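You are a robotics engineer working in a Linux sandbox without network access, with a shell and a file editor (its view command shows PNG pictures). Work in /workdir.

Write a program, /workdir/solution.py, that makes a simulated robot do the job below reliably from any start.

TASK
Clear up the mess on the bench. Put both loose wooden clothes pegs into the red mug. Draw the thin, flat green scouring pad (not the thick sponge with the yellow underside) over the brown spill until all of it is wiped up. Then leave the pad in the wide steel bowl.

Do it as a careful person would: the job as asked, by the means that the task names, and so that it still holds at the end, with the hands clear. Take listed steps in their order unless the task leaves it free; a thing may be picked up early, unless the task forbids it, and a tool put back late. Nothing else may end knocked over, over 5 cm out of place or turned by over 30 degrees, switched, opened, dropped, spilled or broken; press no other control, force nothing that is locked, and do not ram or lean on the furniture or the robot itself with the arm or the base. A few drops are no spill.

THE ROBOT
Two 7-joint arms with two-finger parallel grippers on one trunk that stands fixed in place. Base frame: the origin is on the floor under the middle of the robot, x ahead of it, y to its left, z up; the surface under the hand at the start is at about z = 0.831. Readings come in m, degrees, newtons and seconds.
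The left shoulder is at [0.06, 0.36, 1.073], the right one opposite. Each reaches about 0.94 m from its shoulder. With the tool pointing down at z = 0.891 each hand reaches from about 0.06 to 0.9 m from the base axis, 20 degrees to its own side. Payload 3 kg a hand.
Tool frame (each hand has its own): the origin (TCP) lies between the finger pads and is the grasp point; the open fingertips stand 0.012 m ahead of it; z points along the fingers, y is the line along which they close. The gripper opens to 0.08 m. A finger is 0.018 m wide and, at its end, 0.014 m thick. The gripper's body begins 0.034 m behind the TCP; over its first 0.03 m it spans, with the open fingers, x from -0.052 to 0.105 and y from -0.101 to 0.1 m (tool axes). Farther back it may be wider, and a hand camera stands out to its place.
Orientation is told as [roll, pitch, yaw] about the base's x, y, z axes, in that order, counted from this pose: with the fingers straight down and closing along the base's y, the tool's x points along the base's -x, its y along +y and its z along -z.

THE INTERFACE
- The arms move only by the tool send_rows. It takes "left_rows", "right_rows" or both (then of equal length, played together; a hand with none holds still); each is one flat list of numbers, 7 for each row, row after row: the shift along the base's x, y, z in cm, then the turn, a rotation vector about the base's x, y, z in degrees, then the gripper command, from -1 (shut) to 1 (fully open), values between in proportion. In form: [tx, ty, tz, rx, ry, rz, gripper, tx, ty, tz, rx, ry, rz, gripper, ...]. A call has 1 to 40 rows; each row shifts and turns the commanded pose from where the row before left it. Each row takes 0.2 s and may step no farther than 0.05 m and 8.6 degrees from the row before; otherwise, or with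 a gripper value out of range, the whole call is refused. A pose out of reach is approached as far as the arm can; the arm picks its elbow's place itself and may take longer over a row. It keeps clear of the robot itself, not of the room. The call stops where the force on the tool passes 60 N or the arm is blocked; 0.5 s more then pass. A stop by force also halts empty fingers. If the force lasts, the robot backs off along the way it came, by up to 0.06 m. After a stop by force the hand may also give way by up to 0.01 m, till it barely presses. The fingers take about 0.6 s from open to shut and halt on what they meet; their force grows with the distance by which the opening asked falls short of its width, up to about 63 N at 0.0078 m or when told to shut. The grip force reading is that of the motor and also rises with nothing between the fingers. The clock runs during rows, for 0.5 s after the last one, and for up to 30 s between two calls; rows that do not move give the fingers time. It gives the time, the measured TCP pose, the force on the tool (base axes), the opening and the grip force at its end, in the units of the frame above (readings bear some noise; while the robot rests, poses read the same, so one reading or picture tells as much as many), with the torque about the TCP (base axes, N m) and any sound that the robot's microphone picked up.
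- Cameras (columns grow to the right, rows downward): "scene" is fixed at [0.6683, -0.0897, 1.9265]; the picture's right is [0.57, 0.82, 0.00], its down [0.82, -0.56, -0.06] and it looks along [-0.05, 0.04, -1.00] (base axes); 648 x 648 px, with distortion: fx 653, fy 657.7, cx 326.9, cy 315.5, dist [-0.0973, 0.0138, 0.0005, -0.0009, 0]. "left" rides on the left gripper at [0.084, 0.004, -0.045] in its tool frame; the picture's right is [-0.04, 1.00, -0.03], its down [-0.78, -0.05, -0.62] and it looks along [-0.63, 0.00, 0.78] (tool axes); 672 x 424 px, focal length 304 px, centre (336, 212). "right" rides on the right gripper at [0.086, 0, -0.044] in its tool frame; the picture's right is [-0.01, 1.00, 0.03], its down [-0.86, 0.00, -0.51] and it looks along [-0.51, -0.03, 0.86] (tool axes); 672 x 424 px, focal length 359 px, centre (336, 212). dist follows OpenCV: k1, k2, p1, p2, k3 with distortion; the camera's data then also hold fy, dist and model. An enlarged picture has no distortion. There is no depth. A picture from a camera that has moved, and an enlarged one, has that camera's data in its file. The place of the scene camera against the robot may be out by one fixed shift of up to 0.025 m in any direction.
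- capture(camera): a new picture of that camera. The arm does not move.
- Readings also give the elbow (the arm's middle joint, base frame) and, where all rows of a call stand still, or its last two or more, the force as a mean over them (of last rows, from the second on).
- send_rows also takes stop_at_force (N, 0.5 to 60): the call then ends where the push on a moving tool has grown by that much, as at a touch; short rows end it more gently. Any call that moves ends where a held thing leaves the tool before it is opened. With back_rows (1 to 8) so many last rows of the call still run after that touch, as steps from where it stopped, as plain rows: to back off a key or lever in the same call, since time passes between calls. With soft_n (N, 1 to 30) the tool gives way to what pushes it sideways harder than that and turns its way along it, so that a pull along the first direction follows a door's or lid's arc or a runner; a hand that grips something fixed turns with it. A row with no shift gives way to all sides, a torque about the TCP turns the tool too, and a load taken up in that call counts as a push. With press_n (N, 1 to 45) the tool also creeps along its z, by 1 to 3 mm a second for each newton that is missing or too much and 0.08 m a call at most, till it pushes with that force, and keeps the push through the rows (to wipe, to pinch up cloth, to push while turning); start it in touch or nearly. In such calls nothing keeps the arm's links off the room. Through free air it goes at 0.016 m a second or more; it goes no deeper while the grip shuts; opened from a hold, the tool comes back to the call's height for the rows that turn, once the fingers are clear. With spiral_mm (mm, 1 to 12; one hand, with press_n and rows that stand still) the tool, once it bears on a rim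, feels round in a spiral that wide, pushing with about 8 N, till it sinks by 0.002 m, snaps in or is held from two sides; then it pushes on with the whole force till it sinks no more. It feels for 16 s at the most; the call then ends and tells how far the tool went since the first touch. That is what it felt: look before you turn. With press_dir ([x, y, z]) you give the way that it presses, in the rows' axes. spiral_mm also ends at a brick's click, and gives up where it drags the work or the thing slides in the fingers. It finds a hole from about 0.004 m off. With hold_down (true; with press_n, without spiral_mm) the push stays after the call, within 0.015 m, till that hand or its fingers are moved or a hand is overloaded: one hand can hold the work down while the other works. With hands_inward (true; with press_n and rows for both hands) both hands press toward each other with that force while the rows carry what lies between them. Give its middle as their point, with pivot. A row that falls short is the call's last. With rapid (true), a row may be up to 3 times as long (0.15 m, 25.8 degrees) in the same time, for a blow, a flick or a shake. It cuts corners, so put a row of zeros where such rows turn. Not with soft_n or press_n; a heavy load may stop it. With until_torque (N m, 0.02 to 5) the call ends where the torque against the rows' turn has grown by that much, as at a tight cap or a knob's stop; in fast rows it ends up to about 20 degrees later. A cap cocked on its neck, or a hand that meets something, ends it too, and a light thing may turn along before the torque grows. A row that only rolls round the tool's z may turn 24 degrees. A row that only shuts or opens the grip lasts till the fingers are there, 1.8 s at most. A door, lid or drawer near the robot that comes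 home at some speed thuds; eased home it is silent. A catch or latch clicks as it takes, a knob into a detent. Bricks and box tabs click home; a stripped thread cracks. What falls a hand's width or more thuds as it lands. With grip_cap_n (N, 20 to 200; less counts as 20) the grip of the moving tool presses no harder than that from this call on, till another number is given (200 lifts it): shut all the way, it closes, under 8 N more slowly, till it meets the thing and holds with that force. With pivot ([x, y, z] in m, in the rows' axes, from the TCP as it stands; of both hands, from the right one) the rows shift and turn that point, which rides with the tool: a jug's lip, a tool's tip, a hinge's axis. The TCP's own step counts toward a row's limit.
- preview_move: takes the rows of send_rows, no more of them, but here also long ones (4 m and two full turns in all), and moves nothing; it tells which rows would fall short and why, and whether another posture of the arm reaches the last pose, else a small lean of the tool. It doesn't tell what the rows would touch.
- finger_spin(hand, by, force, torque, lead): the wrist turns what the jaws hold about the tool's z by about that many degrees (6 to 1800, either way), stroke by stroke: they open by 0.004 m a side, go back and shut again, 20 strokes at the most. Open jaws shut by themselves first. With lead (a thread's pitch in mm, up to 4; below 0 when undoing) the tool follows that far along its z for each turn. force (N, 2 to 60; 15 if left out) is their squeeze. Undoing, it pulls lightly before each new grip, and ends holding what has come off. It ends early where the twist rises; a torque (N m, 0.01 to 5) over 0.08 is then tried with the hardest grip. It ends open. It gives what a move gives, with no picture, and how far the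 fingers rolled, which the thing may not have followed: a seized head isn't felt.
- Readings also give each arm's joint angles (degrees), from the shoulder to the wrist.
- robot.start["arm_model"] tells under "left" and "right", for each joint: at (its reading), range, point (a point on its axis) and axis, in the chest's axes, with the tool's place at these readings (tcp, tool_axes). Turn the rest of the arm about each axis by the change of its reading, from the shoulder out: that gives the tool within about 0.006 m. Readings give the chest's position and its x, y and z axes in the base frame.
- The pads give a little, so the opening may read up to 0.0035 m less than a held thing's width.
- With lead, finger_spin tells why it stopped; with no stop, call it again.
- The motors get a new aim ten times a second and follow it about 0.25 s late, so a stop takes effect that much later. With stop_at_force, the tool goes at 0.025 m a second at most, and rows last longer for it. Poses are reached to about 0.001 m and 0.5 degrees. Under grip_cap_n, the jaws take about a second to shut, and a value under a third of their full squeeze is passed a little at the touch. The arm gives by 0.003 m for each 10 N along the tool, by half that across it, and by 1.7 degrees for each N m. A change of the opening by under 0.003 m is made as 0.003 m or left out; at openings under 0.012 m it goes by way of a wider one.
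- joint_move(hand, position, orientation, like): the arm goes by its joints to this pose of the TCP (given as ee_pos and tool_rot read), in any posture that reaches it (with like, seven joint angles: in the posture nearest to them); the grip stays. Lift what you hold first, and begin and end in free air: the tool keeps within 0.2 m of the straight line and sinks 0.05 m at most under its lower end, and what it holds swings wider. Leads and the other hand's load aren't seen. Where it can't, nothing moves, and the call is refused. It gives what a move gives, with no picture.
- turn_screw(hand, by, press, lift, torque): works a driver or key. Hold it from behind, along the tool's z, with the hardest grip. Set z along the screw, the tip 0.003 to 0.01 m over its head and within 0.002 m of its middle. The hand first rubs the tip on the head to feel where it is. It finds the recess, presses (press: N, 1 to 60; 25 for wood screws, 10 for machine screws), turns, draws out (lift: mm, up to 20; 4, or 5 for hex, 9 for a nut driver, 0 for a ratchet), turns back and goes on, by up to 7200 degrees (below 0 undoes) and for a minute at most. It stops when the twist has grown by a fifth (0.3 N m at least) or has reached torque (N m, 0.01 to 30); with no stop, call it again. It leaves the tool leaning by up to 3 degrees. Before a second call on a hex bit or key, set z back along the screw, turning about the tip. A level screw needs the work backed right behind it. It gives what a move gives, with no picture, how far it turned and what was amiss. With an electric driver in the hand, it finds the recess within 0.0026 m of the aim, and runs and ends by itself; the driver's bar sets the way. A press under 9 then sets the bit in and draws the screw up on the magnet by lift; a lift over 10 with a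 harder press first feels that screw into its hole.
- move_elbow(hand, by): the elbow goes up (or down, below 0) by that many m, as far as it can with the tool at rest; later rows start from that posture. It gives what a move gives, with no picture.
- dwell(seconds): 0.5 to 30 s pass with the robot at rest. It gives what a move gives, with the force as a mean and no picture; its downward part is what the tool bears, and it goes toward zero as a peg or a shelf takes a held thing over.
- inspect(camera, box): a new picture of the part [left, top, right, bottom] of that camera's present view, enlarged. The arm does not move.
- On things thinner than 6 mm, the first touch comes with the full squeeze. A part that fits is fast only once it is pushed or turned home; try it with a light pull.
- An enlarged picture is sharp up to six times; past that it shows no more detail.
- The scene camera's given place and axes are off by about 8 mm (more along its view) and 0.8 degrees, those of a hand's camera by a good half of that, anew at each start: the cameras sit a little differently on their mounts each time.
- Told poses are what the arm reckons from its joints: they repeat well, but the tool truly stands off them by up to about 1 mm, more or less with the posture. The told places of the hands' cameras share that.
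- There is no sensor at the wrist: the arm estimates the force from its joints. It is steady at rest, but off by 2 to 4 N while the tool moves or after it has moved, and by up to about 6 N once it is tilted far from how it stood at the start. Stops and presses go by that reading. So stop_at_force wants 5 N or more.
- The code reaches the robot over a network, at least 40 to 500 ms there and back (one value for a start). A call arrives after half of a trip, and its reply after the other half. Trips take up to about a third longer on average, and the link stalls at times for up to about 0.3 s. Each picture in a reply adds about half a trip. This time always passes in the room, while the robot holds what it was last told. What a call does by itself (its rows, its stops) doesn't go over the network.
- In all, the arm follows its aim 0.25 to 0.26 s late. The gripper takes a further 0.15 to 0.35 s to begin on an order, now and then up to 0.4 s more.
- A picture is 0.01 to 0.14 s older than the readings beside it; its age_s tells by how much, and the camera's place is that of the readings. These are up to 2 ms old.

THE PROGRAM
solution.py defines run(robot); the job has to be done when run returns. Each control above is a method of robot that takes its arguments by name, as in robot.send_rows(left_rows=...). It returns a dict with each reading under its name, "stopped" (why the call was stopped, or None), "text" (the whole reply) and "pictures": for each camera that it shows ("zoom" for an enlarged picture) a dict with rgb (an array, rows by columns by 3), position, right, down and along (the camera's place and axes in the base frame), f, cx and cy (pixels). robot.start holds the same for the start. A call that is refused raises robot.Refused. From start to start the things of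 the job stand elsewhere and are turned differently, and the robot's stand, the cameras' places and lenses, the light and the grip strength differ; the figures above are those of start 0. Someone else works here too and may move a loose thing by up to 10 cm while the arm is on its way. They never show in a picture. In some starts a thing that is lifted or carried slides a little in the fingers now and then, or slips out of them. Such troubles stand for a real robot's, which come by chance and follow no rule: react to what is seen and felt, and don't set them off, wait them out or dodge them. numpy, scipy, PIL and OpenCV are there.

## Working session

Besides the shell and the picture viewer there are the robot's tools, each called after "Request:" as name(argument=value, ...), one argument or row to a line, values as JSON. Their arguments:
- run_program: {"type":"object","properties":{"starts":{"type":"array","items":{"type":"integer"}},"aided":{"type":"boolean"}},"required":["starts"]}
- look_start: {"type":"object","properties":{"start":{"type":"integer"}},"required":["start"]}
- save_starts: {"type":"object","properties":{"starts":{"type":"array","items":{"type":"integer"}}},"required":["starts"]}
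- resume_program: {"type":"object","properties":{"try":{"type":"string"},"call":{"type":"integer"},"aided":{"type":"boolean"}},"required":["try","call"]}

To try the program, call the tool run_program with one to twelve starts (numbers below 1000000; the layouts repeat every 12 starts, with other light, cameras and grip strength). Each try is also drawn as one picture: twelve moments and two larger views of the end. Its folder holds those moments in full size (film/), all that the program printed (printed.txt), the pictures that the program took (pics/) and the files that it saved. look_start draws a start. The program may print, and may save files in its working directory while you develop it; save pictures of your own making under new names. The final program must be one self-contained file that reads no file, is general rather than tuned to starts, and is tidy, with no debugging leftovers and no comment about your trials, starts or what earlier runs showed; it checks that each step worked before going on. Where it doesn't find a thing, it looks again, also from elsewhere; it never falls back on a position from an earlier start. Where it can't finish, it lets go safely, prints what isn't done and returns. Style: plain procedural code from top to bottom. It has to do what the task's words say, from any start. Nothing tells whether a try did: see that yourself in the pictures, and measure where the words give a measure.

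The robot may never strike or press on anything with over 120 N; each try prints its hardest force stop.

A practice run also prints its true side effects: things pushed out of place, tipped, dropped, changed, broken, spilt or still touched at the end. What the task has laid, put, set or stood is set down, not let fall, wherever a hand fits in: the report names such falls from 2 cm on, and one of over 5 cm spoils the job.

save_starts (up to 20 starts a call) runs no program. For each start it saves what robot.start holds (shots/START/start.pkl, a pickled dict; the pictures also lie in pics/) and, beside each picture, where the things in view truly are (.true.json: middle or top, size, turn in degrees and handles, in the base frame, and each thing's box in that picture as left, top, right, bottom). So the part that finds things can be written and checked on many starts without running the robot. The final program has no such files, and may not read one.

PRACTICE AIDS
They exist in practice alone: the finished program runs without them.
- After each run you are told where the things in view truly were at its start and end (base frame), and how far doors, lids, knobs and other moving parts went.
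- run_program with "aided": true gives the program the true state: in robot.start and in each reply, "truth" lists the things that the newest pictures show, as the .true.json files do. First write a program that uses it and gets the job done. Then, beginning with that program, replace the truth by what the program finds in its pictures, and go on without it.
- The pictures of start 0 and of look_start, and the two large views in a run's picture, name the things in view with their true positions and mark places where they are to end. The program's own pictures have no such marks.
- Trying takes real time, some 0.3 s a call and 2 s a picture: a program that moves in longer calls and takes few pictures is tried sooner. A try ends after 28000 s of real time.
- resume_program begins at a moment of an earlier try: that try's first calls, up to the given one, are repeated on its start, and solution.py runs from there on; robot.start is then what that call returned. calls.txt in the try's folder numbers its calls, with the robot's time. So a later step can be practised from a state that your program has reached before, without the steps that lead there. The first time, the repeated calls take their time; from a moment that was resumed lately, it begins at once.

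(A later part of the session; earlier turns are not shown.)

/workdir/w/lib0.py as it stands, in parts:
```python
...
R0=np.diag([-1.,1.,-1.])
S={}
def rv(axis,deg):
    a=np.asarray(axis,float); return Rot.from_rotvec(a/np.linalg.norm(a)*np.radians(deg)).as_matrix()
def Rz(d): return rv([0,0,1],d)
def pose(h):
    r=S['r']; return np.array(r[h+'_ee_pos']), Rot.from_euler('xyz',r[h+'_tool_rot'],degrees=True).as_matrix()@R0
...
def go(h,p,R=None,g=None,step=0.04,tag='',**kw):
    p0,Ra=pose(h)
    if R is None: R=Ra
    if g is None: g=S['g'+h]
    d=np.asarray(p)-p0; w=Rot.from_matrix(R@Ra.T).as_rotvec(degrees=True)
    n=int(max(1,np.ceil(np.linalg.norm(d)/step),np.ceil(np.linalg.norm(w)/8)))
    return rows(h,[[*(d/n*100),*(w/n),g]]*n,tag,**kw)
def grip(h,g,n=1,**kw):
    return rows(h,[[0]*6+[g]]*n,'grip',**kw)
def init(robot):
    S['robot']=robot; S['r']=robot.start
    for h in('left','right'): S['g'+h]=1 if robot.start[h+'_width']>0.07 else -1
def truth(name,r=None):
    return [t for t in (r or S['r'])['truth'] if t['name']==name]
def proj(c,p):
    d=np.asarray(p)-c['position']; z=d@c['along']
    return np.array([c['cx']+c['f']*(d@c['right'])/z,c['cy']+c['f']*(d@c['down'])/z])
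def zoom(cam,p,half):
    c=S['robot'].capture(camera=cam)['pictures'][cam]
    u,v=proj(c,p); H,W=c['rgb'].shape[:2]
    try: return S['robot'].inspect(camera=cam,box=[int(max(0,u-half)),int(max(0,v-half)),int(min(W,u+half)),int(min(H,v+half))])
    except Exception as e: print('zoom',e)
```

```bash
cd /workdir; ls runs/002_start0 runs/002_start0/*/; cut -c1-260 runs/002_start0/printed.txt | grep -v '^left_\|^right_\|^chest' | head -40; cat runs/002_start0/calls.txt | cut -c1-100 | head -8
```

```text
runs/002_start0:
calls.txt
film
film.png
pics
printed.txt
solution.py

runs/002_start0/film/:
00_0s.png
01_5s.png
02_5s.png
03_12s.png
04_18s.png
05_18s.png
06_24s.png
07_24s.png
08_31s.png
09_42s.png
10_42s.png
11_46s.png

runs/002_start0/pics/:
000_left.json
000_left.png
000_right.json
000_right.png
000_scene.json
000_scene.png
002_left.json
002_left.png
003_right.json
003_right.png
004_zoom.json
004_zoom.png
006_left.json
006_left.png
014_left.json
014_left.png
016_left.json
016_left.png
021_left.json
021_left.png
025_left.json
025_left.png
031_left.json
031_left.png
032_zoom.json
032_zoom.png
035_left.json
035_left.png
036_zoom.json
036_zoom.png
037_right.json
037_right.png
039_left.json
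039_left.png
040_zoom.json
040_zoom.png
041_right.json
041_right.png
[{'name': 'clothes peg', 'centre': [0.747, 0.051, 0.836], 'size': [0.072, 0.009, 0.01], 'yaw': -52.0, 'tilt': 2, 'foot_top_z': [0.831, 0.842]}, {'name': 'bath mug', 'centre': [0.622, 0.251, 0.89], 'size': [0.162, 0.115, 0.118], 'yaw': -62.0, 'tilt': 0, 'foot_t
 t 2.4 [0.7467, 0.0504, 1.0309] [-0.2, 0.2, -52.2] F [-0.3, 0.6, 1.2] w 0.048 g 0.1 [17.7, 42.7, 10.7, 61.6, -7.3, 76.5, -24.9] None []
t: 2.4
left joints allow a turn about the tool's z of: [190.0, -150.0]
dict_keys(['stopped', 'text', 't', 'left_ee_pos', 'left_tool_rot', 'left_contact_force', 'left_wrist_torque', 'left_width', 'left_grip_force', 'left_joint angles', 'left_elbow', 'right_ee_pos', 'right_tool_rot', 'right_contact_force', 'right_wrist_torque', 'ri
 t 5.0 [0.7468, 0.0514, 0.8907] [0.4, -0.2, -51.6] F [-0.9, 0.4, 0.7] w 0.048 g 0.0 [17.6, 48.8, 9.6, 72.1, -8.7, 59.4, -23.3] None []
 t 6.4 [0.7473, 0.0508, 0.8558] [-0.3, 0.0, -52.3] F [-0.4, 1.2, 0.6] w 0.048 g 0.0 [17.5, 52.2, 9.6, 71.3, -8.7, 57.4, -24.1] None []
touch t 8.4 [0.7478, 0.0509, 0.8436] [-0.3, 0.0, -52.3] F [-0.5, 1.3, 1.9] w 0.048 g 0.1 [17.6, 53.5, 9.5, 70.9, -8.8, 56.5, -24.0] stopped in row 6 (left hand): the force on the tool changed by as much as was asked; the commanded pose now lies on the row's li
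t: 8.4
left joints allow a turn about the tool's z of: [200.0, -160.0]
stopped in row 6 (left hand): the force on the tool changed by as much as was asked; the commanded pose now lies on the row's line, as far along as the tool got
 t 9.3 [0.7471, 0.0504, 0.8459] [0.2, 0.1, -51.8] F [-0.1, 1.2, 1.2] w 0.048 g 0.0 [18.0, 53.1, 9.2, 71.2, -9.1, 56.4, -23.2] None []
grip t 12.2 [0.7472, 0.0505, 0.8459] [0.2, 0.1, -51.8] F [0.1, 1.2, 1.2] w 0.012 g 25.5 [18.0, 53.1, 9.2, 71.2, -9.1, 56.5, -23.2] None []
 t 13.9 [0.7469, 0.0511, 1.0306] [0.2, 0.0, -51.8] F [-0.8, 0.7, -0.7] w 0.012 g 25.2 [17.8, 42.3, 10.5, 62.4, -7.5, 75.8, -24.4] None []
[{'name': 'clothes peg', 'centre': [0.745, 0.05, 1.022], 'size': [0.072, 0.009, 0.01], 'yaw': -52.0, 'tilt': 0, 'foot_top_z': [1.016, 1.027]}, {'name': 'bath mug', 'centre': [0.622, 0.251, 0.89], 'size': [0.162, 0.115, 0.118], 'yaw': -62.0, 'tilt': 0, 'foot_to
 t 16.6 [0.6334, 0.2322, 1.0313] [-0.3, -0.2, -0.2] F [0.0, 0.4, 1.5] w 0.012 g 25.4 [10.7, 8.8, 1.9, 113.4, -0.1, 57.6, 12.4] None []
 t 18.3 [0.6328, 0.2313, 0.9414] [0.2, -0.2, -0.2] F [-1.0, -0.4, 1.1] w 0.012 g 25.1 [10.9, 15.7, 1.8, 118.3, -0.9, 45.9, 13.1] None []
rim t 21.4 [0.634, 0.2321, 0.9144] [0.1, -0.2, 0.3] F [-0.2, -0.2, 2.8] w 0.012 g 26.0 [10.9, 18.4, 1.7, 118.8, -0.9, 42.6, 13.5] stopped in row 12 (left hand): the force on the tool changed by as much as was asked; the commanded pose now lies on the row's lin
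 t 22.4 [0.6331, 0.2327, 0.9178] [0.0, 0.6, -0.2] F [0.0, 1.0, 0.7] w 0.012 g 25.7 [10.7, 18.2, 1.9, 118.4, -0.7, 44.0, 12.7] None []
grip t 24.0 [0.6329, 0.2327, 0.9177] [0.0, 0.5, -0.2] F [0.2, 0.9, 0.8] w 0.04 g 0.0 [10.7, 18.1, 1.9, 118.4, -0.6, 44.0, 12.7] None []
 t 25.7 [0.6329, 0.2322, 1.0819] [-0.1, 0.0, 0.3] F [0.3, 0.9, 0.7] w 0.04 g 0.0 [10.5, 6.2, 2.2, 109.1, -0.2, 64.6, 12.9] None []
 t 28.4 [0.5004, 0.2493, 1.0806] [0.1, -15.3, -60.3] F [-0.8, 0.5, 1.9] w 0.04 g 0.1 [15.1, -21.7, -4.1, 143.0, 13.2, 49.2, -56.9] None []
 t 31.4 [0.6781, -0.1079, 0.9821] [0.1, 0.0, -18.6] F [0.1, 0.8, 1.1] w 0.064 g 0.0 [12.9, 25.8, 10.8, 96.6, -5.4, 58.1, 44.1] None []
 t 33.0 [0.677, -0.107, 0.8616] [0.1, 0.0, -18.6] F [-1.2, 1.2, 2.0] w 0.064 g 0.1 [14.1, 35.7, 9.1, 99.9, -7.4, 44.9, 45.4] None []
touch t 35.1 [0.679, -0.1066, 0.8515] [0.1, 0.0, -18.6] F [-1.2, 1.2, 3.9] w 0.064 g 0.0 [14.3, 37.0, 8.9, 99.4, -7.6, 44.1, 45.5] stopped in row 7 (right hand): the force on the tool changed by as much as was asked; the commanded pose now lies on the row's li
grip t 42.5 [0.6791, -0.1067, 0.8502] [-0.1, -0.4, -18.6] F [-0.9, 0.2, 10.0] w 0.0 g 21.8 [14.6, 37.1, 8.6, 99.4, -7.9, 43.9, 45.8] None []
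t: 42.5
right joints allow a turn about the tool's z of: [100.0, -280.0]
[{'name': 'scouring pad', 'centre': [0.679, -0.106, 0.838], 'corners': [[0.728, -0.176, 0.841], [0.762, -0.083, 0.838], [0.629, -0.037, 0.84], [0.598, -0.132, 0.84]], 'top_z': 0.847}]
 t 44.5 [0.6771, -0.1075, 0.8757] [0.0, 0.1, -19.1] F [-1.1, 1.2, 1.1] w 0.0 g 21.6 [14.2, 34.3, 9.0, 99.8, -6.9, 46.5, 45.6] stopped in row 3 (right hand): the held thing left the tool; the commanded pose is now the measured one []
[{'name': 'scouring pad', 'centre': [0.679, -0.107, 0.836], 'corners': [[0.732, -0.176, 0.837], [0.763, -0.085, 0.837], [0.625, -0.038, 0.834], [0.594, -0.128, 0.835]], 'top_z': 0.84}]
1 2.4 s send_rows
2 2.6 s capture
3 2.9 s capture
4 3.2 s inspect
5 5.0 s send_rows
6 5.2 s capture
7 6.4 s send_rows
8 8.4 s send_rows
```

View /workdir/runs/002_start0/film.png

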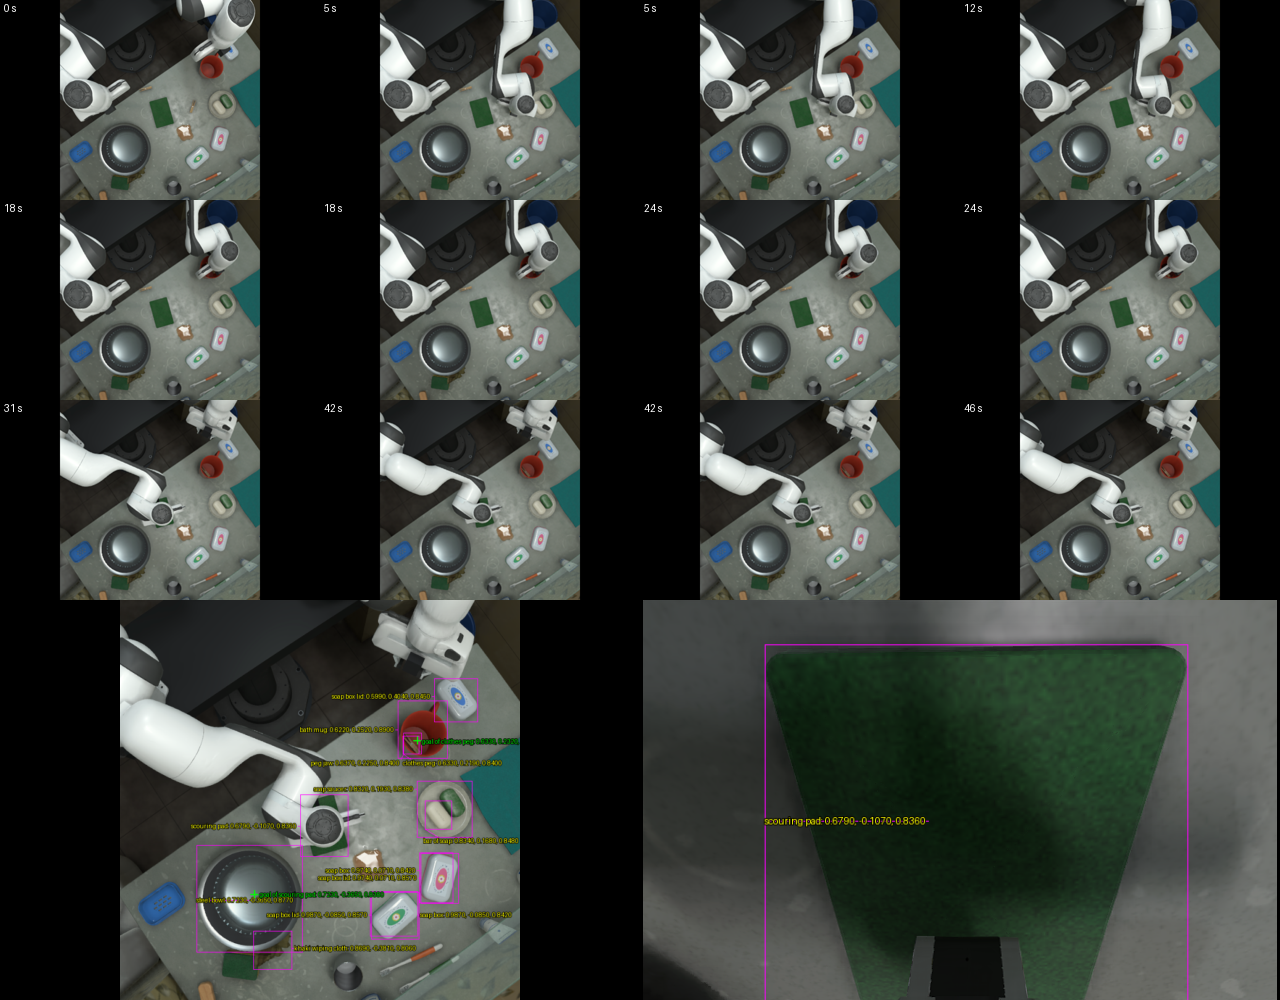

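```bash
cd /workdir; cat > w/mont.py <<'EOF'
import sys,cv2,numpy as np
out,cols,W=sys.argv[1],int(sys.argv[2]),int(sys.argv[3]); fs=sys.argv[4:]
ims=[]
for f in fs:
    im=cv2.imread(f); s=W/im.shape[1]; im=cv2.resize(im,None,fx=s,fy=s,interpolation=cv2.INTER_AREA if s<1 else cv2.INTER_CUBIC)
    im=cv2.resize(im,(W,im.shape[0]))
    cv2.putText(im,'/'.join(f.split('/')[1::2])[-30:] if f.count('/')>2 else f[-24:],(3,12),0,0.4,(0,255,255),1); ims.append(im)
rows=[]
for i in range(0,len(ims),cols):
    r=ims[i:i+cols]; H=max(a.shape[0] for a in r)
    r=[np.pad(a,((0,H-a.shape[0]),(0,0),(0,0))) for a in r]+[np.zeros((H,W,3),np.uint8)]*(cols-len(r))
    rows.append(np.hstack(r))
cv2.imwrite(out,np.vstack(rows))
EOF
p=runs/002_start0/pics; python3 w/mont.py w/a.png 3 430 $p/004_zoom.png $p/032_zoom.png $p/036_zoom.png $p/006_left.png $p/016_left.png $p/021_left.png $p/025_left.png $p/037_right.png $p/002_left.png; cat $p/004_zoom.json
```

```text
{"position": [0.4357, -0.2486, 1.2325], "right": [0.0129, 0.9995, -0.0288], "down": [0.8586, 0.0037, 0.5127], "along": [0.5126, -0.0313, -0.8581], "f": 1491.9, "cx": -724.7, "cy": -457.3, "age_s": 0.027}
```

View /workdir/w/a.png

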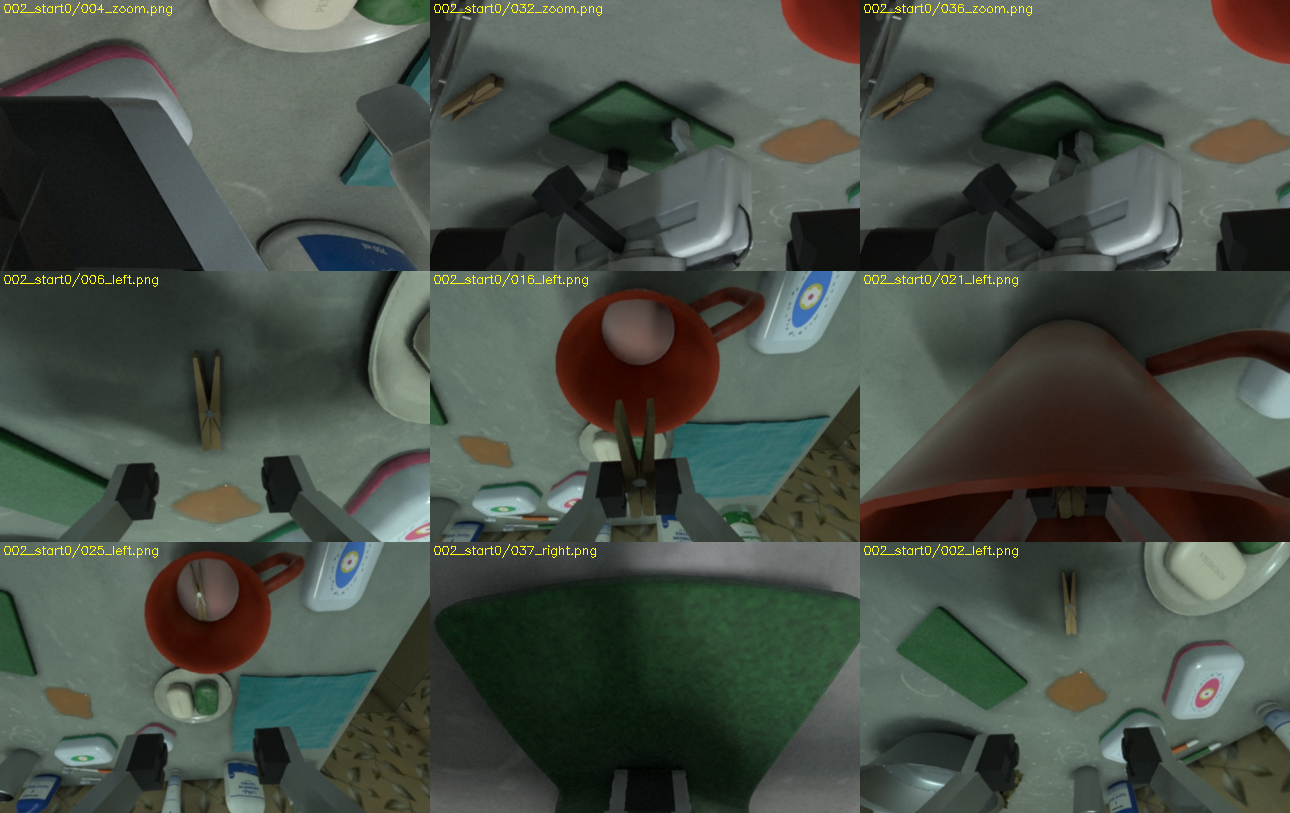

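```bash
cd /workdir; cat > w/e2.py <<'EOF'
def padpose():
    pad=truth('scouring pad',S['robot'].capture(camera='left'))[0]
    c=np.array(pad['centre']); k=np.array(pad['corners'])
    e=k[0]-k[3]
    if np.linalg.norm(e)<0.12: e=k[1]-k[0]
    yaw=(np.degrees(np.arctan2(e[1],e[0]))+90)%180-90
    print('PAD',pad)
    return c,yaw
def run(robot):
    init(robot)
    zb=0.831
    go('left',[0.5,0.22,zb+0.22],Rz(-60)@rv([0,1,0],-25)@R0)
    h='right'
    for name,dyaw,off,roll,press in [('mid25',0,0,0,25),('long20',90,0,0,20),('edge10',0,0.012,-4,10),('edge10b',0,0.035,-4,10),('edgelong',90,0.04,-4,10)]:
        print('=====',name)
        c,yaw=padpose()
        R=Rz(yaw+dyaw)@rv([1,0,0],roll)@R0
        c=c+off*Rz(yaw+dyaw)[:,1]
        go(h,[c[0],c[1],zb+0.12],R,g=1)
        go(h,[c[0],c[1],zb+0.03],R)
        go(h,[c[0],c[1],zb],R,step=0.003,stop_at_force=6,tag='touch')
        grip(h,1,n=3,press_n=press)
        grip(h,-1,n=6,press_n=press)
        print(truth('scouring pad',zoom('left',c,70)))
        go(h,[c[0],c[1],zb+0.06],R,step=0.01,tag='lift')
        print(truth('scouring pad',zoom('left',c+[0,0,0.03],70)))
        go(h,[c[0],c[1],zb+0.025],R,step=0.01)
        grip(h,1)
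        go(h,[c[0],c[1],zb+0.12],R)
EOF
cat w/lib0.py w/e2.py > solution.py
```

```text
(no output)
```

Request:
run_program(
  starts=[0],
  aided=true,
)

```text
start 0: the program ran to its end; ended at 108 s after 71 calls; force stops 0; side effects: none; picture: runs/003_start0/film.png
truly, at the start (base frame, m): clothes peg middle [0.747, 0.051, 0.836], turned -52.0 degrees; bath mug middle [0.622, 0.251, 0.89], turned -62.0 degrees; clothes peg middle [0.523, -0.107, 0.836], turned 70.0 degrees; scouring pad middle [0.678, -0.107, 0.836]; steel bowl middle [0.723, -0.365, 0.877], turned -180.0 degrees; peg jaw middle [0.519, -0.101, 0.836], turned to -0.0 degrees (shut 0.0, open 14.0); soap box lid middle [0.599, 0.404, 0.845], turned -180.0 degrees; peg jaw middle [0.754, 0.051, 0.836], turned to -0.0 degrees (shut 0.0, open 14.0); bar of soap middle [0.83, 0.219, 0.848], turned 178.0 degrees; bar of soap middle [0.834, 0.168, 0.848], turned -177.0 degrees
truly, at the end (base frame, m): clothes peg middle [0.747, 0.051, 0.836], turned -52.0 degrees; bath mug middle [0.622, 0.251, 0.89], turned -62.0 degrees; clothes peg middle [0.523, -0.107, 0.836], turned 70.0 degrees; scouring pad middle [0.661, -0.148, 0.836]; steel bowl middle [0.723, -0.365, 0.877], turned -180.0 degrees; peg jaw middle [0.519, -0.101, 0.836], turned to -0.0 degrees (shut 0.0, open 14.0); peg jaw middle [0.754, 0.051, 0.836], turned to -0.0 degrees (shut 0.0, open 14.0); soap box lid middle [0.599, 0.404, 0.845], turned -180.0 degrees; bar of soap middle [0.834, 0.168, 0.848], turned -177.0 degrees; soap box lid middle [0.987, -0.085, 0.857], turned -84.0 degrees; top bench chest drawer middle [0.789, -0.376, 0.718], slid to -0.0 (shut 0.0, open 0.535); khaki wiping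 cloth middle [0.869, -0.381, 0.806], its own corners [[0.847, -0.307, 0.715], [0.865, -0.428, 0.705], [0.889, -0.465, 0.881], [0.806, -0.314, 0.835]], 14% lying open; soap box middle [0.987, -0.085, 0.842], turned -84.0 degrees; bar of soap middle [0.83, 0.219, 0.848], turned 178.0 degrees; soap saucer middle [0.832, 0.193, 0.838], turned -180.0 degrees; soap box lid middle [0.974, 0.071, 0.857], turned -51.0 degrees
truly, parts that move: peg jaw turns from 0 (shut) to 14 (open) degrees: -0 at the start, -0 to -0 on the way, -0 at the end; peg jaw turns from 0 (shut) to 14 (open) degrees: -0 at the start, -0 to -0 on the way, -0 at the end; top bench chest drawer slides from 0 (shut) to 535 (open) mm: -0 at the start, -0 to -0 on the way, -0 at the end; second bench chest drawer slides from 0 (shut) to 535 (open) mm: 0 at the start, 0 to 0 on the way, 0 at the end
 [0.744, -0.117, 0.889], [0.624, -0.055, 0.889], [0.582, -0.122, 0.838]], 'top_z': 0.898}]
 t 81.8 [0.6692, -0.1164, 0.8561] [-3.7, 0.1, -26.5] F [-0.1, 0.7, 1.4] w 0.0081 g 6.9 [18.0, 35.6, 4.7, 99.9, -7.0, 47.6, 53.3] None []
grip t 83.5 [0.6694, -0.1165, 0.8561] [-4.1, 0.1, -26.5] F [-0.7, 0.9, 1.0] w 0.08 g 0.0 [18.2, 35.7, 4.6, 99.5, -7.2, 48.2, 53.5] None []
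 t 85.0 [0.6698, -0.1148, 0.9509] [-3.9, -0.1, -27.0] F [-0.4, 1.3, 1.8] w 0.08 g 0.2 [18.1, 27.5, 5.1, 97.8, -5.8, 58.0, 52.9] None []
===== edgelong
PAD {'name': 'scouring pad', 'centre': [0.655, -0.144, 0.836], 'corners': [[0.698, -0.22, 0.837], [0.741, -0.135, 0.837], [0.612, -0.068, 0.836], [0.568, -0.153, 0.835]], 'top_z': 0.84}
 t 88.4 [0.6194, -0.1258, 0.9504] [-4.1, 0.0, 62.8] F [-0.7, 0.7, 1.0] w 0.08 g 0.0 [6.0, 17.6, 18.1, 115.5, -12.0, 45.6, -31.3] None []
 t 89.7 [0.6193, -0.1253, 0.8614] [-4.0, 0.1, 62.7] F [-0.1, 0.8, 2.0] w 0.08 g 0.1 [8.1, 27.0, 15.3, 116.4, -17.1, 36.1, -27.3] None []
touch t 91.9 [0.6199, -0.1257, 0.8479] [-4.1, 0.1, 62.7] F [-1.1, -0.5, 3.0] w 0.08 g 0.0 [8.5, 28.6, 14.6, 116.3, -18.0, 34.6, -26.6] stopped in row 7 (right hand): the force on the tool changed by as much as was asked; the commanded pose now lies on the row's line, as far along as the tool got []
grip t 93.2 [0.6202, -0.1254, 0.847] [-3.9, 0.0, 62.8] F [-3.0, -1.4, 9.7] w 0.08 g 0.1 [8.3, 28.8, 14.8, 116.1, -17.8, 34.6, -27.0] None []
grip t 99.9 [0.6221, -0.126, 0.8467] [-4.4, 0.0, 62.6] F [2.6, -2.2, 9.6] w 0.0054 g 14.4 [8.7, 28.8, 14.4, 116.1, -18.3, 34.3, -26.4] None []
[{'name': 'scouring pad', 'centre': [0.639, -0.135, 0.844], 'corners': [[0.671, -0.205, 0.841], [0.715, -0.122, 0.84], [0.615, -0.078, 0.856], [0.58, -0.149, 0.859]], 'top_z': 0.869}]
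lift t 102.3 [0.6177, -0.1259, 0.8858] [-3.5, 0.3, 63.0] F [-0.1, 0.9, -0.9] w 0.005 g 11.0 [7.1, 24.1, 16.6, 116.6, -15.2, 39.1, -29.2] None []
[{'name': 'scouring pad', 'centre': [0.633, -0.134, 0.867], 'corners': [[0.657, -0.201, 0.838], [0.703, -0.118, 0.838], [0.615, -0.077, 0.891], [0.575, -0.147, 0.887]], 'top_z': 0.908}]
 t 104.3 [0.6188, -0.1253, 0.856] [-4.1, -0.1, 62.5] F [-1.5, 0.4, 1.8] w 0.005 g 10.9 [8.3, 27.4, 15.0, 116.7, -17.4, 35.1, -26.9] None []
grip t 106.2 [0.6187, -0.1252, 0.8563] [-4.1, -0.1, 62.5] F [-1.4, 0.3, 1.3] w 0.08 g 0.1 [8.3, 27.4, 15.0, 116.8, -17.4, 35.1, -26.9] None []
 t 107.5 [0.6195, -0.1258, 0.9511] [-3.8, -0.1, 62.7] F [-0.6, 0.9, -0.3] w 0.08 g 0.0 [5.9, 17.7, 18.2, 115.3, -11.6, 45.9, -31.5] None []
```

```bash
cd /workdir; grep -E '^(==|grip|lift|\[|PAD|touch)' runs/003_start0/printed.txt | sed -E 's/\[[-0-9., ]{35,}\]//' | cut -c1-200; p=runs/003_start0/pics; python3 w/mont.py w/a.png 4 330 $p/*zoom.png
```

```text
===== mid25
PAD {'name': 'scouring pad', 'centre': [0.678, -0.107, 0.836], 'corners': [[0.732, -0.176, 0.837], [0.763, -0.086, 0.837], [0.624, -0.038, 0.834], [0.593, -0.129, 0.835]], 'top_z': 0.84}
touch t 9.4 [0.6787, -0.1069, 0.8511] [0.0, 0.0, -18.3] F [-0.4, 0.8, 2.8] w 0.08 g 0.2  stopped in row 6 (right hand): the force on the tool changed by as much as was asked; the commanded pose now li
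grip t 10.8 [0.6803, -0.1063, 0.8461] [0.2, -0.4, -18.4] F [-1.7, 0.1, 19.6] w 0.08 g 0.0  None []
grip t 17.5 [0.6819, -0.1068, 0.8496] [0.3, -0.9, -18.7] F [-1.0, -0.2, 25.4] w 0.0018 g 7.6  None []
[{'name': 'scouring pad', 'centre': [0.681, -0.107, 0.846], 'corners': [[0.718, -0.169, 0.865], [0.748, -0.081, 0.865], [0.646, -0.046, 0.87], [0.614, -0.127, 0.87]], 'top_z': 0.876}]
lift t 19.6 [0.6751, -0.107, 0.8704] [-0.1, 0.4, -18.7] F [-0.6, 0.5, 0.9] w 0.0006 g 0.0  stopped in row 5 (right hand): the held thing left the tool; the commanded pose is now the measured one []
[{'name': 'scouring pad', 'centre': [0.66, -0.138, 0.836], 'corners': [[0.704, -0.213, 0.837], [0.746, -0.127, 0.835], [0.615, -0.062, 0.836], [0.573, -0.148, 0.837]], 'top_z': 0.84}]
grip t 23.8 [0.678, -0.1067, 0.8544] [0.1, 0.0, -18.7] F [-0.7, 0.4, 1.2] w 0.08 g 0.1  None []
===== long20
PAD {'name': 'scouring pad', 'centre': [0.66, -0.138, 0.836], 'corners': [[0.704, -0.213, 0.837], [0.746, -0.127, 0.835], [0.615, -0.062, 0.836], [0.573, -0.148, 0.837]], 'top_z': 0.84}
touch t 31.8 [0.6607, -0.1379, 0.8515] [-0.1, 0.0, 63.5] F [-1.2, 0.2, 3.5] w 0.08 g 0.1  stopped in row 7 (right hand): the force on the tool changed by as much as was asked; the commanded pose now l
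grip t 33.1 [0.6614, -0.1373, 0.8479] [-0.3, -0.2, 63.6] F [-2.8, -1.1, 15.2] w 0.08 g 0.1  None []
grip t 37.0 [0.6624, -0.1371, 0.8478] [-0.3, -0.4, 63.3] F [0.1, 1.3, 19.5] w 0.0027 g 63.7  None []
[{'name': 'scouring pad', 'centre': [0.662, -0.137, 0.843], 'corners': [[0.687, -0.194, 0.839], [0.723, -0.12, 0.834], [0.641, -0.077, 0.834], [0.602, -0.154, 0.839]], 'top_z': 0.872}]
lift t 39.4 [0.6575, -0.1393, 0.8801] [0.2, 0.4, 63.9] F [-0.7, 0.9, 0.8] w 0.0026 g 63.2  None []
[{'name': 'scouring pad', 'centre': [0.658, -0.14, 0.862], 'corners': [[0.669, -0.196, 0.838], [0.708, -0.114, 0.837], [0.647, -0.084, 0.837], [0.607, -0.166, 0.838]], 'top_z': 0.898}]
grip t 42.9 [0.6596, -0.1373, 0.8563] [0.1, -0.1, 63.3] F [-1.7, 1.0, 1.4] w 0.0798 g 0.1  None []
===== edge10
PAD {'name': 'scouring pad', 'centre': [0.659, -0.138, 0.836], 'corners': [[0.702, -0.214, 0.837], [0.746, -0.129, 0.837], [0.616, -0.062, 0.836], [0.572, -0.148, 0.837]], 'top_z': 0.84}
touch t 51.3 [0.6652, -0.1278, 0.8478] [-3.9, 0.2, -26.9] F [-0.9, 0.1, 4.1] w 0.0798 g 0.9  stopped in row 7 (right hand): the force on the tool changed by as much as was asked; the commanded pose no
grip t 52.6 [0.6651, -0.1279, 0.8467] [-3.6, 0.0, -27.0] F [0.9, 0.4, 8.7] w 0.0798 g 0.6  None []
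grip t 56.9 [0.6651, -0.1294, 0.8473] [-4.2, 0.0, -27.1] F [-2.5, -3.7, 10.9] w 0.0021 g 63.2  None []
[{'name': 'scouring pad', 'centre': [0.665, -0.129, 0.845], 'corners': [[0.704, -0.199, 0.837], [0.734, -0.112, 0.836], [0.638, -0.063, 0.836], [0.585, -0.137, 0.84]], 'top_z': 0.869}]
lift t 59.3 [0.6635, -0.1262, 0.8864] [-3.7, 0.0, -26.6] F [0.1, 1.7, 0.7] w 0.0021 g 62.7  None []
[{'name': 'scouring pad', 'centre': [0.664, -0.124, 0.878], 'corners': [[0.713, -0.183, 0.848], [0.732, -0.108, 0.88], [0.636, -0.06, 0.879], [0.587, -0.122, 0.851]], 'top_z': 0.908}]
grip t 63.0 [0.6644, -0.1276, 0.8557] [-4.2, 0.0, -27.1] F [0.6, 0.1, 1.5] w 0.08 g 0.0  None []
===== edge10b
PAD {'name': 'scouring pad', 'centre': [0.654, -0.147, 0.836], 'corners': [[0.698, -0.222, 0.837], [0.741, -0.137, 0.837], [0.611, -0.071, 0.836], [0.567, -0.156, 0.837]], 'top_z': 0.84}
touch t 69.2 [0.6696, -0.1152, 0.8476] [-4.1, 0.1, -26.6] F [-0.8, 0.3, 3.2] w 0.08 g 0.0  stopped in row 8 (right hand): the force on the tool changed by as much as was asked; the commanded pose now 
grip t 70.5 [0.6697, -0.1153, 0.8469] [-3.8, 0.0, -26.5] F [-1.5, 0.2, 8.5] w 0.08 g 0.0  None []
grip t 77.2 [0.6701, -0.1177, 0.8472] [-4.5, -0.2, -27.0] F [-1.5, -4.4, 10.6] w 0.0086 g 9.3  None []
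[{'name': 'scouring pad', 'centre': [0.665, -0.129, 0.843], 'corners': [[0.706, -0.202, 0.843], [0.743, -0.112, 0.861], [0.628, -0.057, 0.858], [0.581, -0.139, 0.838]], 'top_z': 0.866}]
lift t 79.6 [0.6695, -0.1136, 0.8872] [-3.7, 0.1, -26.5] F [0.7, 0.7, 0.5] w 0.0081 g 6.8  None []
[{'name': 'scouring pad', 'centre': [0.663, -0.124, 0.865], 'corners': [[0.708, -0.192, 0.838], [0.744, -0.117, 0.889], [0.624, -0.055, 0.889], [0.582, -0.122, 0.838]], 'top_z': 0.898}]
grip t 83.5 [0.6694, -0.1165, 0.8561] [-4.1, 0.1, -26.5] F [-0.7, 0.9, 1.0] w 0.08 g 0.0  None []
===== edgelong
PAD {'name': 'scouring pad', 'centre': [0.655, -0.144, 0.836], 'corners': [[0.698, -0.22, 0.837], [0.741, -0.135, 0.837], [0.612, -0.068, 0.836], [0.568, -0.153, 0.835]], 'top_z': 0.84}
touch t 91.9 [0.6199, -0.1257, 0.8479] [-4.1, 0.1, 62.7] F [-1.1, -0.5, 3.0] w 0.08 g 0.0  stopped in row 7 (right hand): the force on the tool changed by as much as was asked; the commanded pose now 
grip t 93.2 [0.6202, -0.1254, 0.847] [-3.9, 0.0, 62.8] F [-3.0, -1.4, 9.7] w 0.08 g 0.1  None []
grip t 99.9 [0.6221, -0.126, 0.8467] [-4.4, 0.0, 62.6] F [2.6, -2.2, 9.6] w 0.0054 g 14.4  None []
[{'name': 'scouring pad', 'centre': [0.639, -0.135, 0.844], 'corners': [[0.671, -0.205, 0.841], [0.715, -0.122, 0.84], [0.615, -0.078, 0.856], [0.58, -0.149, 0.859]], 'top_z': 0.869}]
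lift t 102.3 [0.6177, -0.1259, 0.8858] [-3.5, 0.3, 63.0] F [-0.1, 0.9, -0.9] w 0.005 g 11.0  None []
[{'name': 'scouring pad', 'centre': [0.633, -0.134, 0.867], 'corners': [[0.657, -0.201, 0.838], [0.703, -0.118, 0.838], [0.615, -0.077, 0.891], [0.575, -0.147, 0.887]], 'top_z': 0.908}]
grip t 106.2 [0.6187, -0.1252, 0.8563] [-4.1, -0.1, 62.5] F [-1.4, 0.3, 1.3] w 0.08 g 0.1  None []
```

View /workdir/w/a.png

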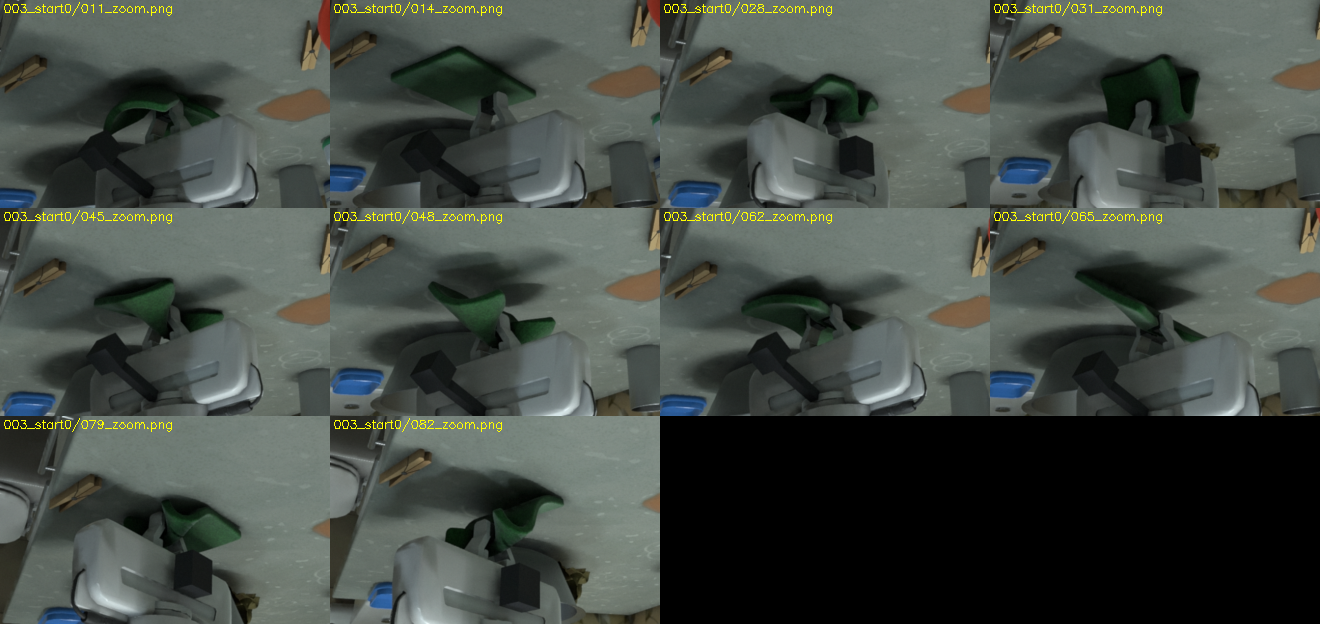

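```bash
cd /workdir; python3 -c "
import pickle,numpy as np
s=pickle.load(open('shots/0/start.pkl','rb'))
for n,(u,v) in (('right',(467,305)),('left',(186,219))):
    c=s['pictures'][n]; d=c['along']+(u-c['cx'])/c['f']*c['right']+(v-c['cy'])/c['f']*c['down']; print(c['position']+d*(0.831-c['position'][2])/d[2])
"
cat > w/e3.py <<'EOF'
def padpose():
    pad=truth('scouring pad',S['robot'].capture(camera='left'))[0]
    c=np.array(pad['centre']); k=np.array(pad['corners'])
    e=k[0]-k[3]
    if np.linalg.norm(e)<0.12: e=k[1]-k[0]
    yaw=(np.degrees(np.arctan2(e[1],e[0]))+90)%180-90
    print('PAD',pad)
    return c,yaw
def slide(h,pts,g,press,step=0.015):
    p=pose(h)[0][:2]; rs=[]
    for q in pts:
        d=np.array(q)-p; n=int(np.ceil(np.linalg.norm(d)/step)); rs+=[[*(d/n*100),0,0,0,0,g]]*n; p=np.array(q)
    rows(h,rs,'slide',press_n=press,press_dir=[0,0,-1])
def run(robot):
    init(robot)
    zb=0.831; sp=np.array([0.825,-0.058])
    flat=abs(robot.start['left_ee_pos'][0]-0.5812)<0.002
    go('left',[0.58,0.2,zb+0.3],Rz(-40)@rv([0,1,0],-20)@R0)
    h='right'
    c,yaw=padpose()
    cam=S['robot'].capture(camera='left')['pictures']['left']; u,v=proj(cam,[0.79,-0.07,zb])
    look=lambda: print(truth('scouring pad',robot.inspect(camera='left',box=[int(u-80),int(v-50),int(u+80),int(v+50)])))
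    if flat:
        R=Rz(yaw)@rv([0,1,0],-18)@R0; g=0.2
        go(h,[c[0],c[1],zb+0.12],R,g=g)
        go(h,[c[0],c[1],zb+0.035],R)
        go(h,[c[0],c[1],zb],R,step=0.003,stop_at_force=6,tag='touch')
        look()
        slide(h,[sp-[0.07,0.02],sp-[0.16,0.05]],g,8); look()
        slide(h,[sp,sp-[0.16,0.05]],g,8); look()
        slide(h,[sp,sp+[0,0.04],sp-[0,0.04],sp-[0.16,0.05]],g,8); look()
        go(h,pose(h)[0]+[0,0,0.15]); robot.capture(camera='right')
    else:
        R=Rz(yaw+90)@rv([0,1,0],-18)@R0; g=-1
        go(h,[c[0],c[1],zb+0.12],R,g=1)
        go(h,[c[0],c[1],zb+0.035],R,stop_at_force=8)
        go(h,[c[0],c[1],zb],R,step=0.003,stop_at_force=6,tag='touch')
        grip(h,1,n=3,press_n=18)
        grip(h,-1,n=6,press_n=18)
        look()
        R=Rz(15)@rv([0,1,0],-18)@R0
        go(h,[c[0],c[1],zb+0.02],R,step=0.01,tag='turn'); look()
        slide(h,[sp-[0.05,0.02],sp-[0.16,0.05]],g,8); look()
        slide(h,[sp,sp-[0.16,0.05]],g,8); look()
        slide(h,[sp,sp+[0,0.04],sp-[0,0.04],sp-[0.16,0.05]],g,8); look()
        go(h,pose(h)[0]+[0,0,0.2],step=0.02); print(truth('scouring pad',robot.capture(camera='right')))
        go(h,[0.723,-0.365,zb+0.22],R0); print(truth('scouring pad',robot.capture(camera='right')))
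        go(h,[0.723,-0.365,zb+0.1],R0)
        go(h,[0.723,-0.365,zb+0.02],R0,step=0.004,stop_at_force=6,tag='bowl'); print(truth('scouring pad',robot.capture(camera='right')))
        rows(h,[[0]*6+[x] for x in np.linspace(-0.8,1,8)],'open')
        go(h,[0.723,-0.365,zb+0.25],R0); print(truth('scouring pad',robot.capture(camera='right')))
EOF
cat w/lib0.py w/e3.py > solution.py
```

```text
[ 0.83936187 -0.06579277  0.831     ]
[ 0.83569295 -0.07180069  0.831     ]
```

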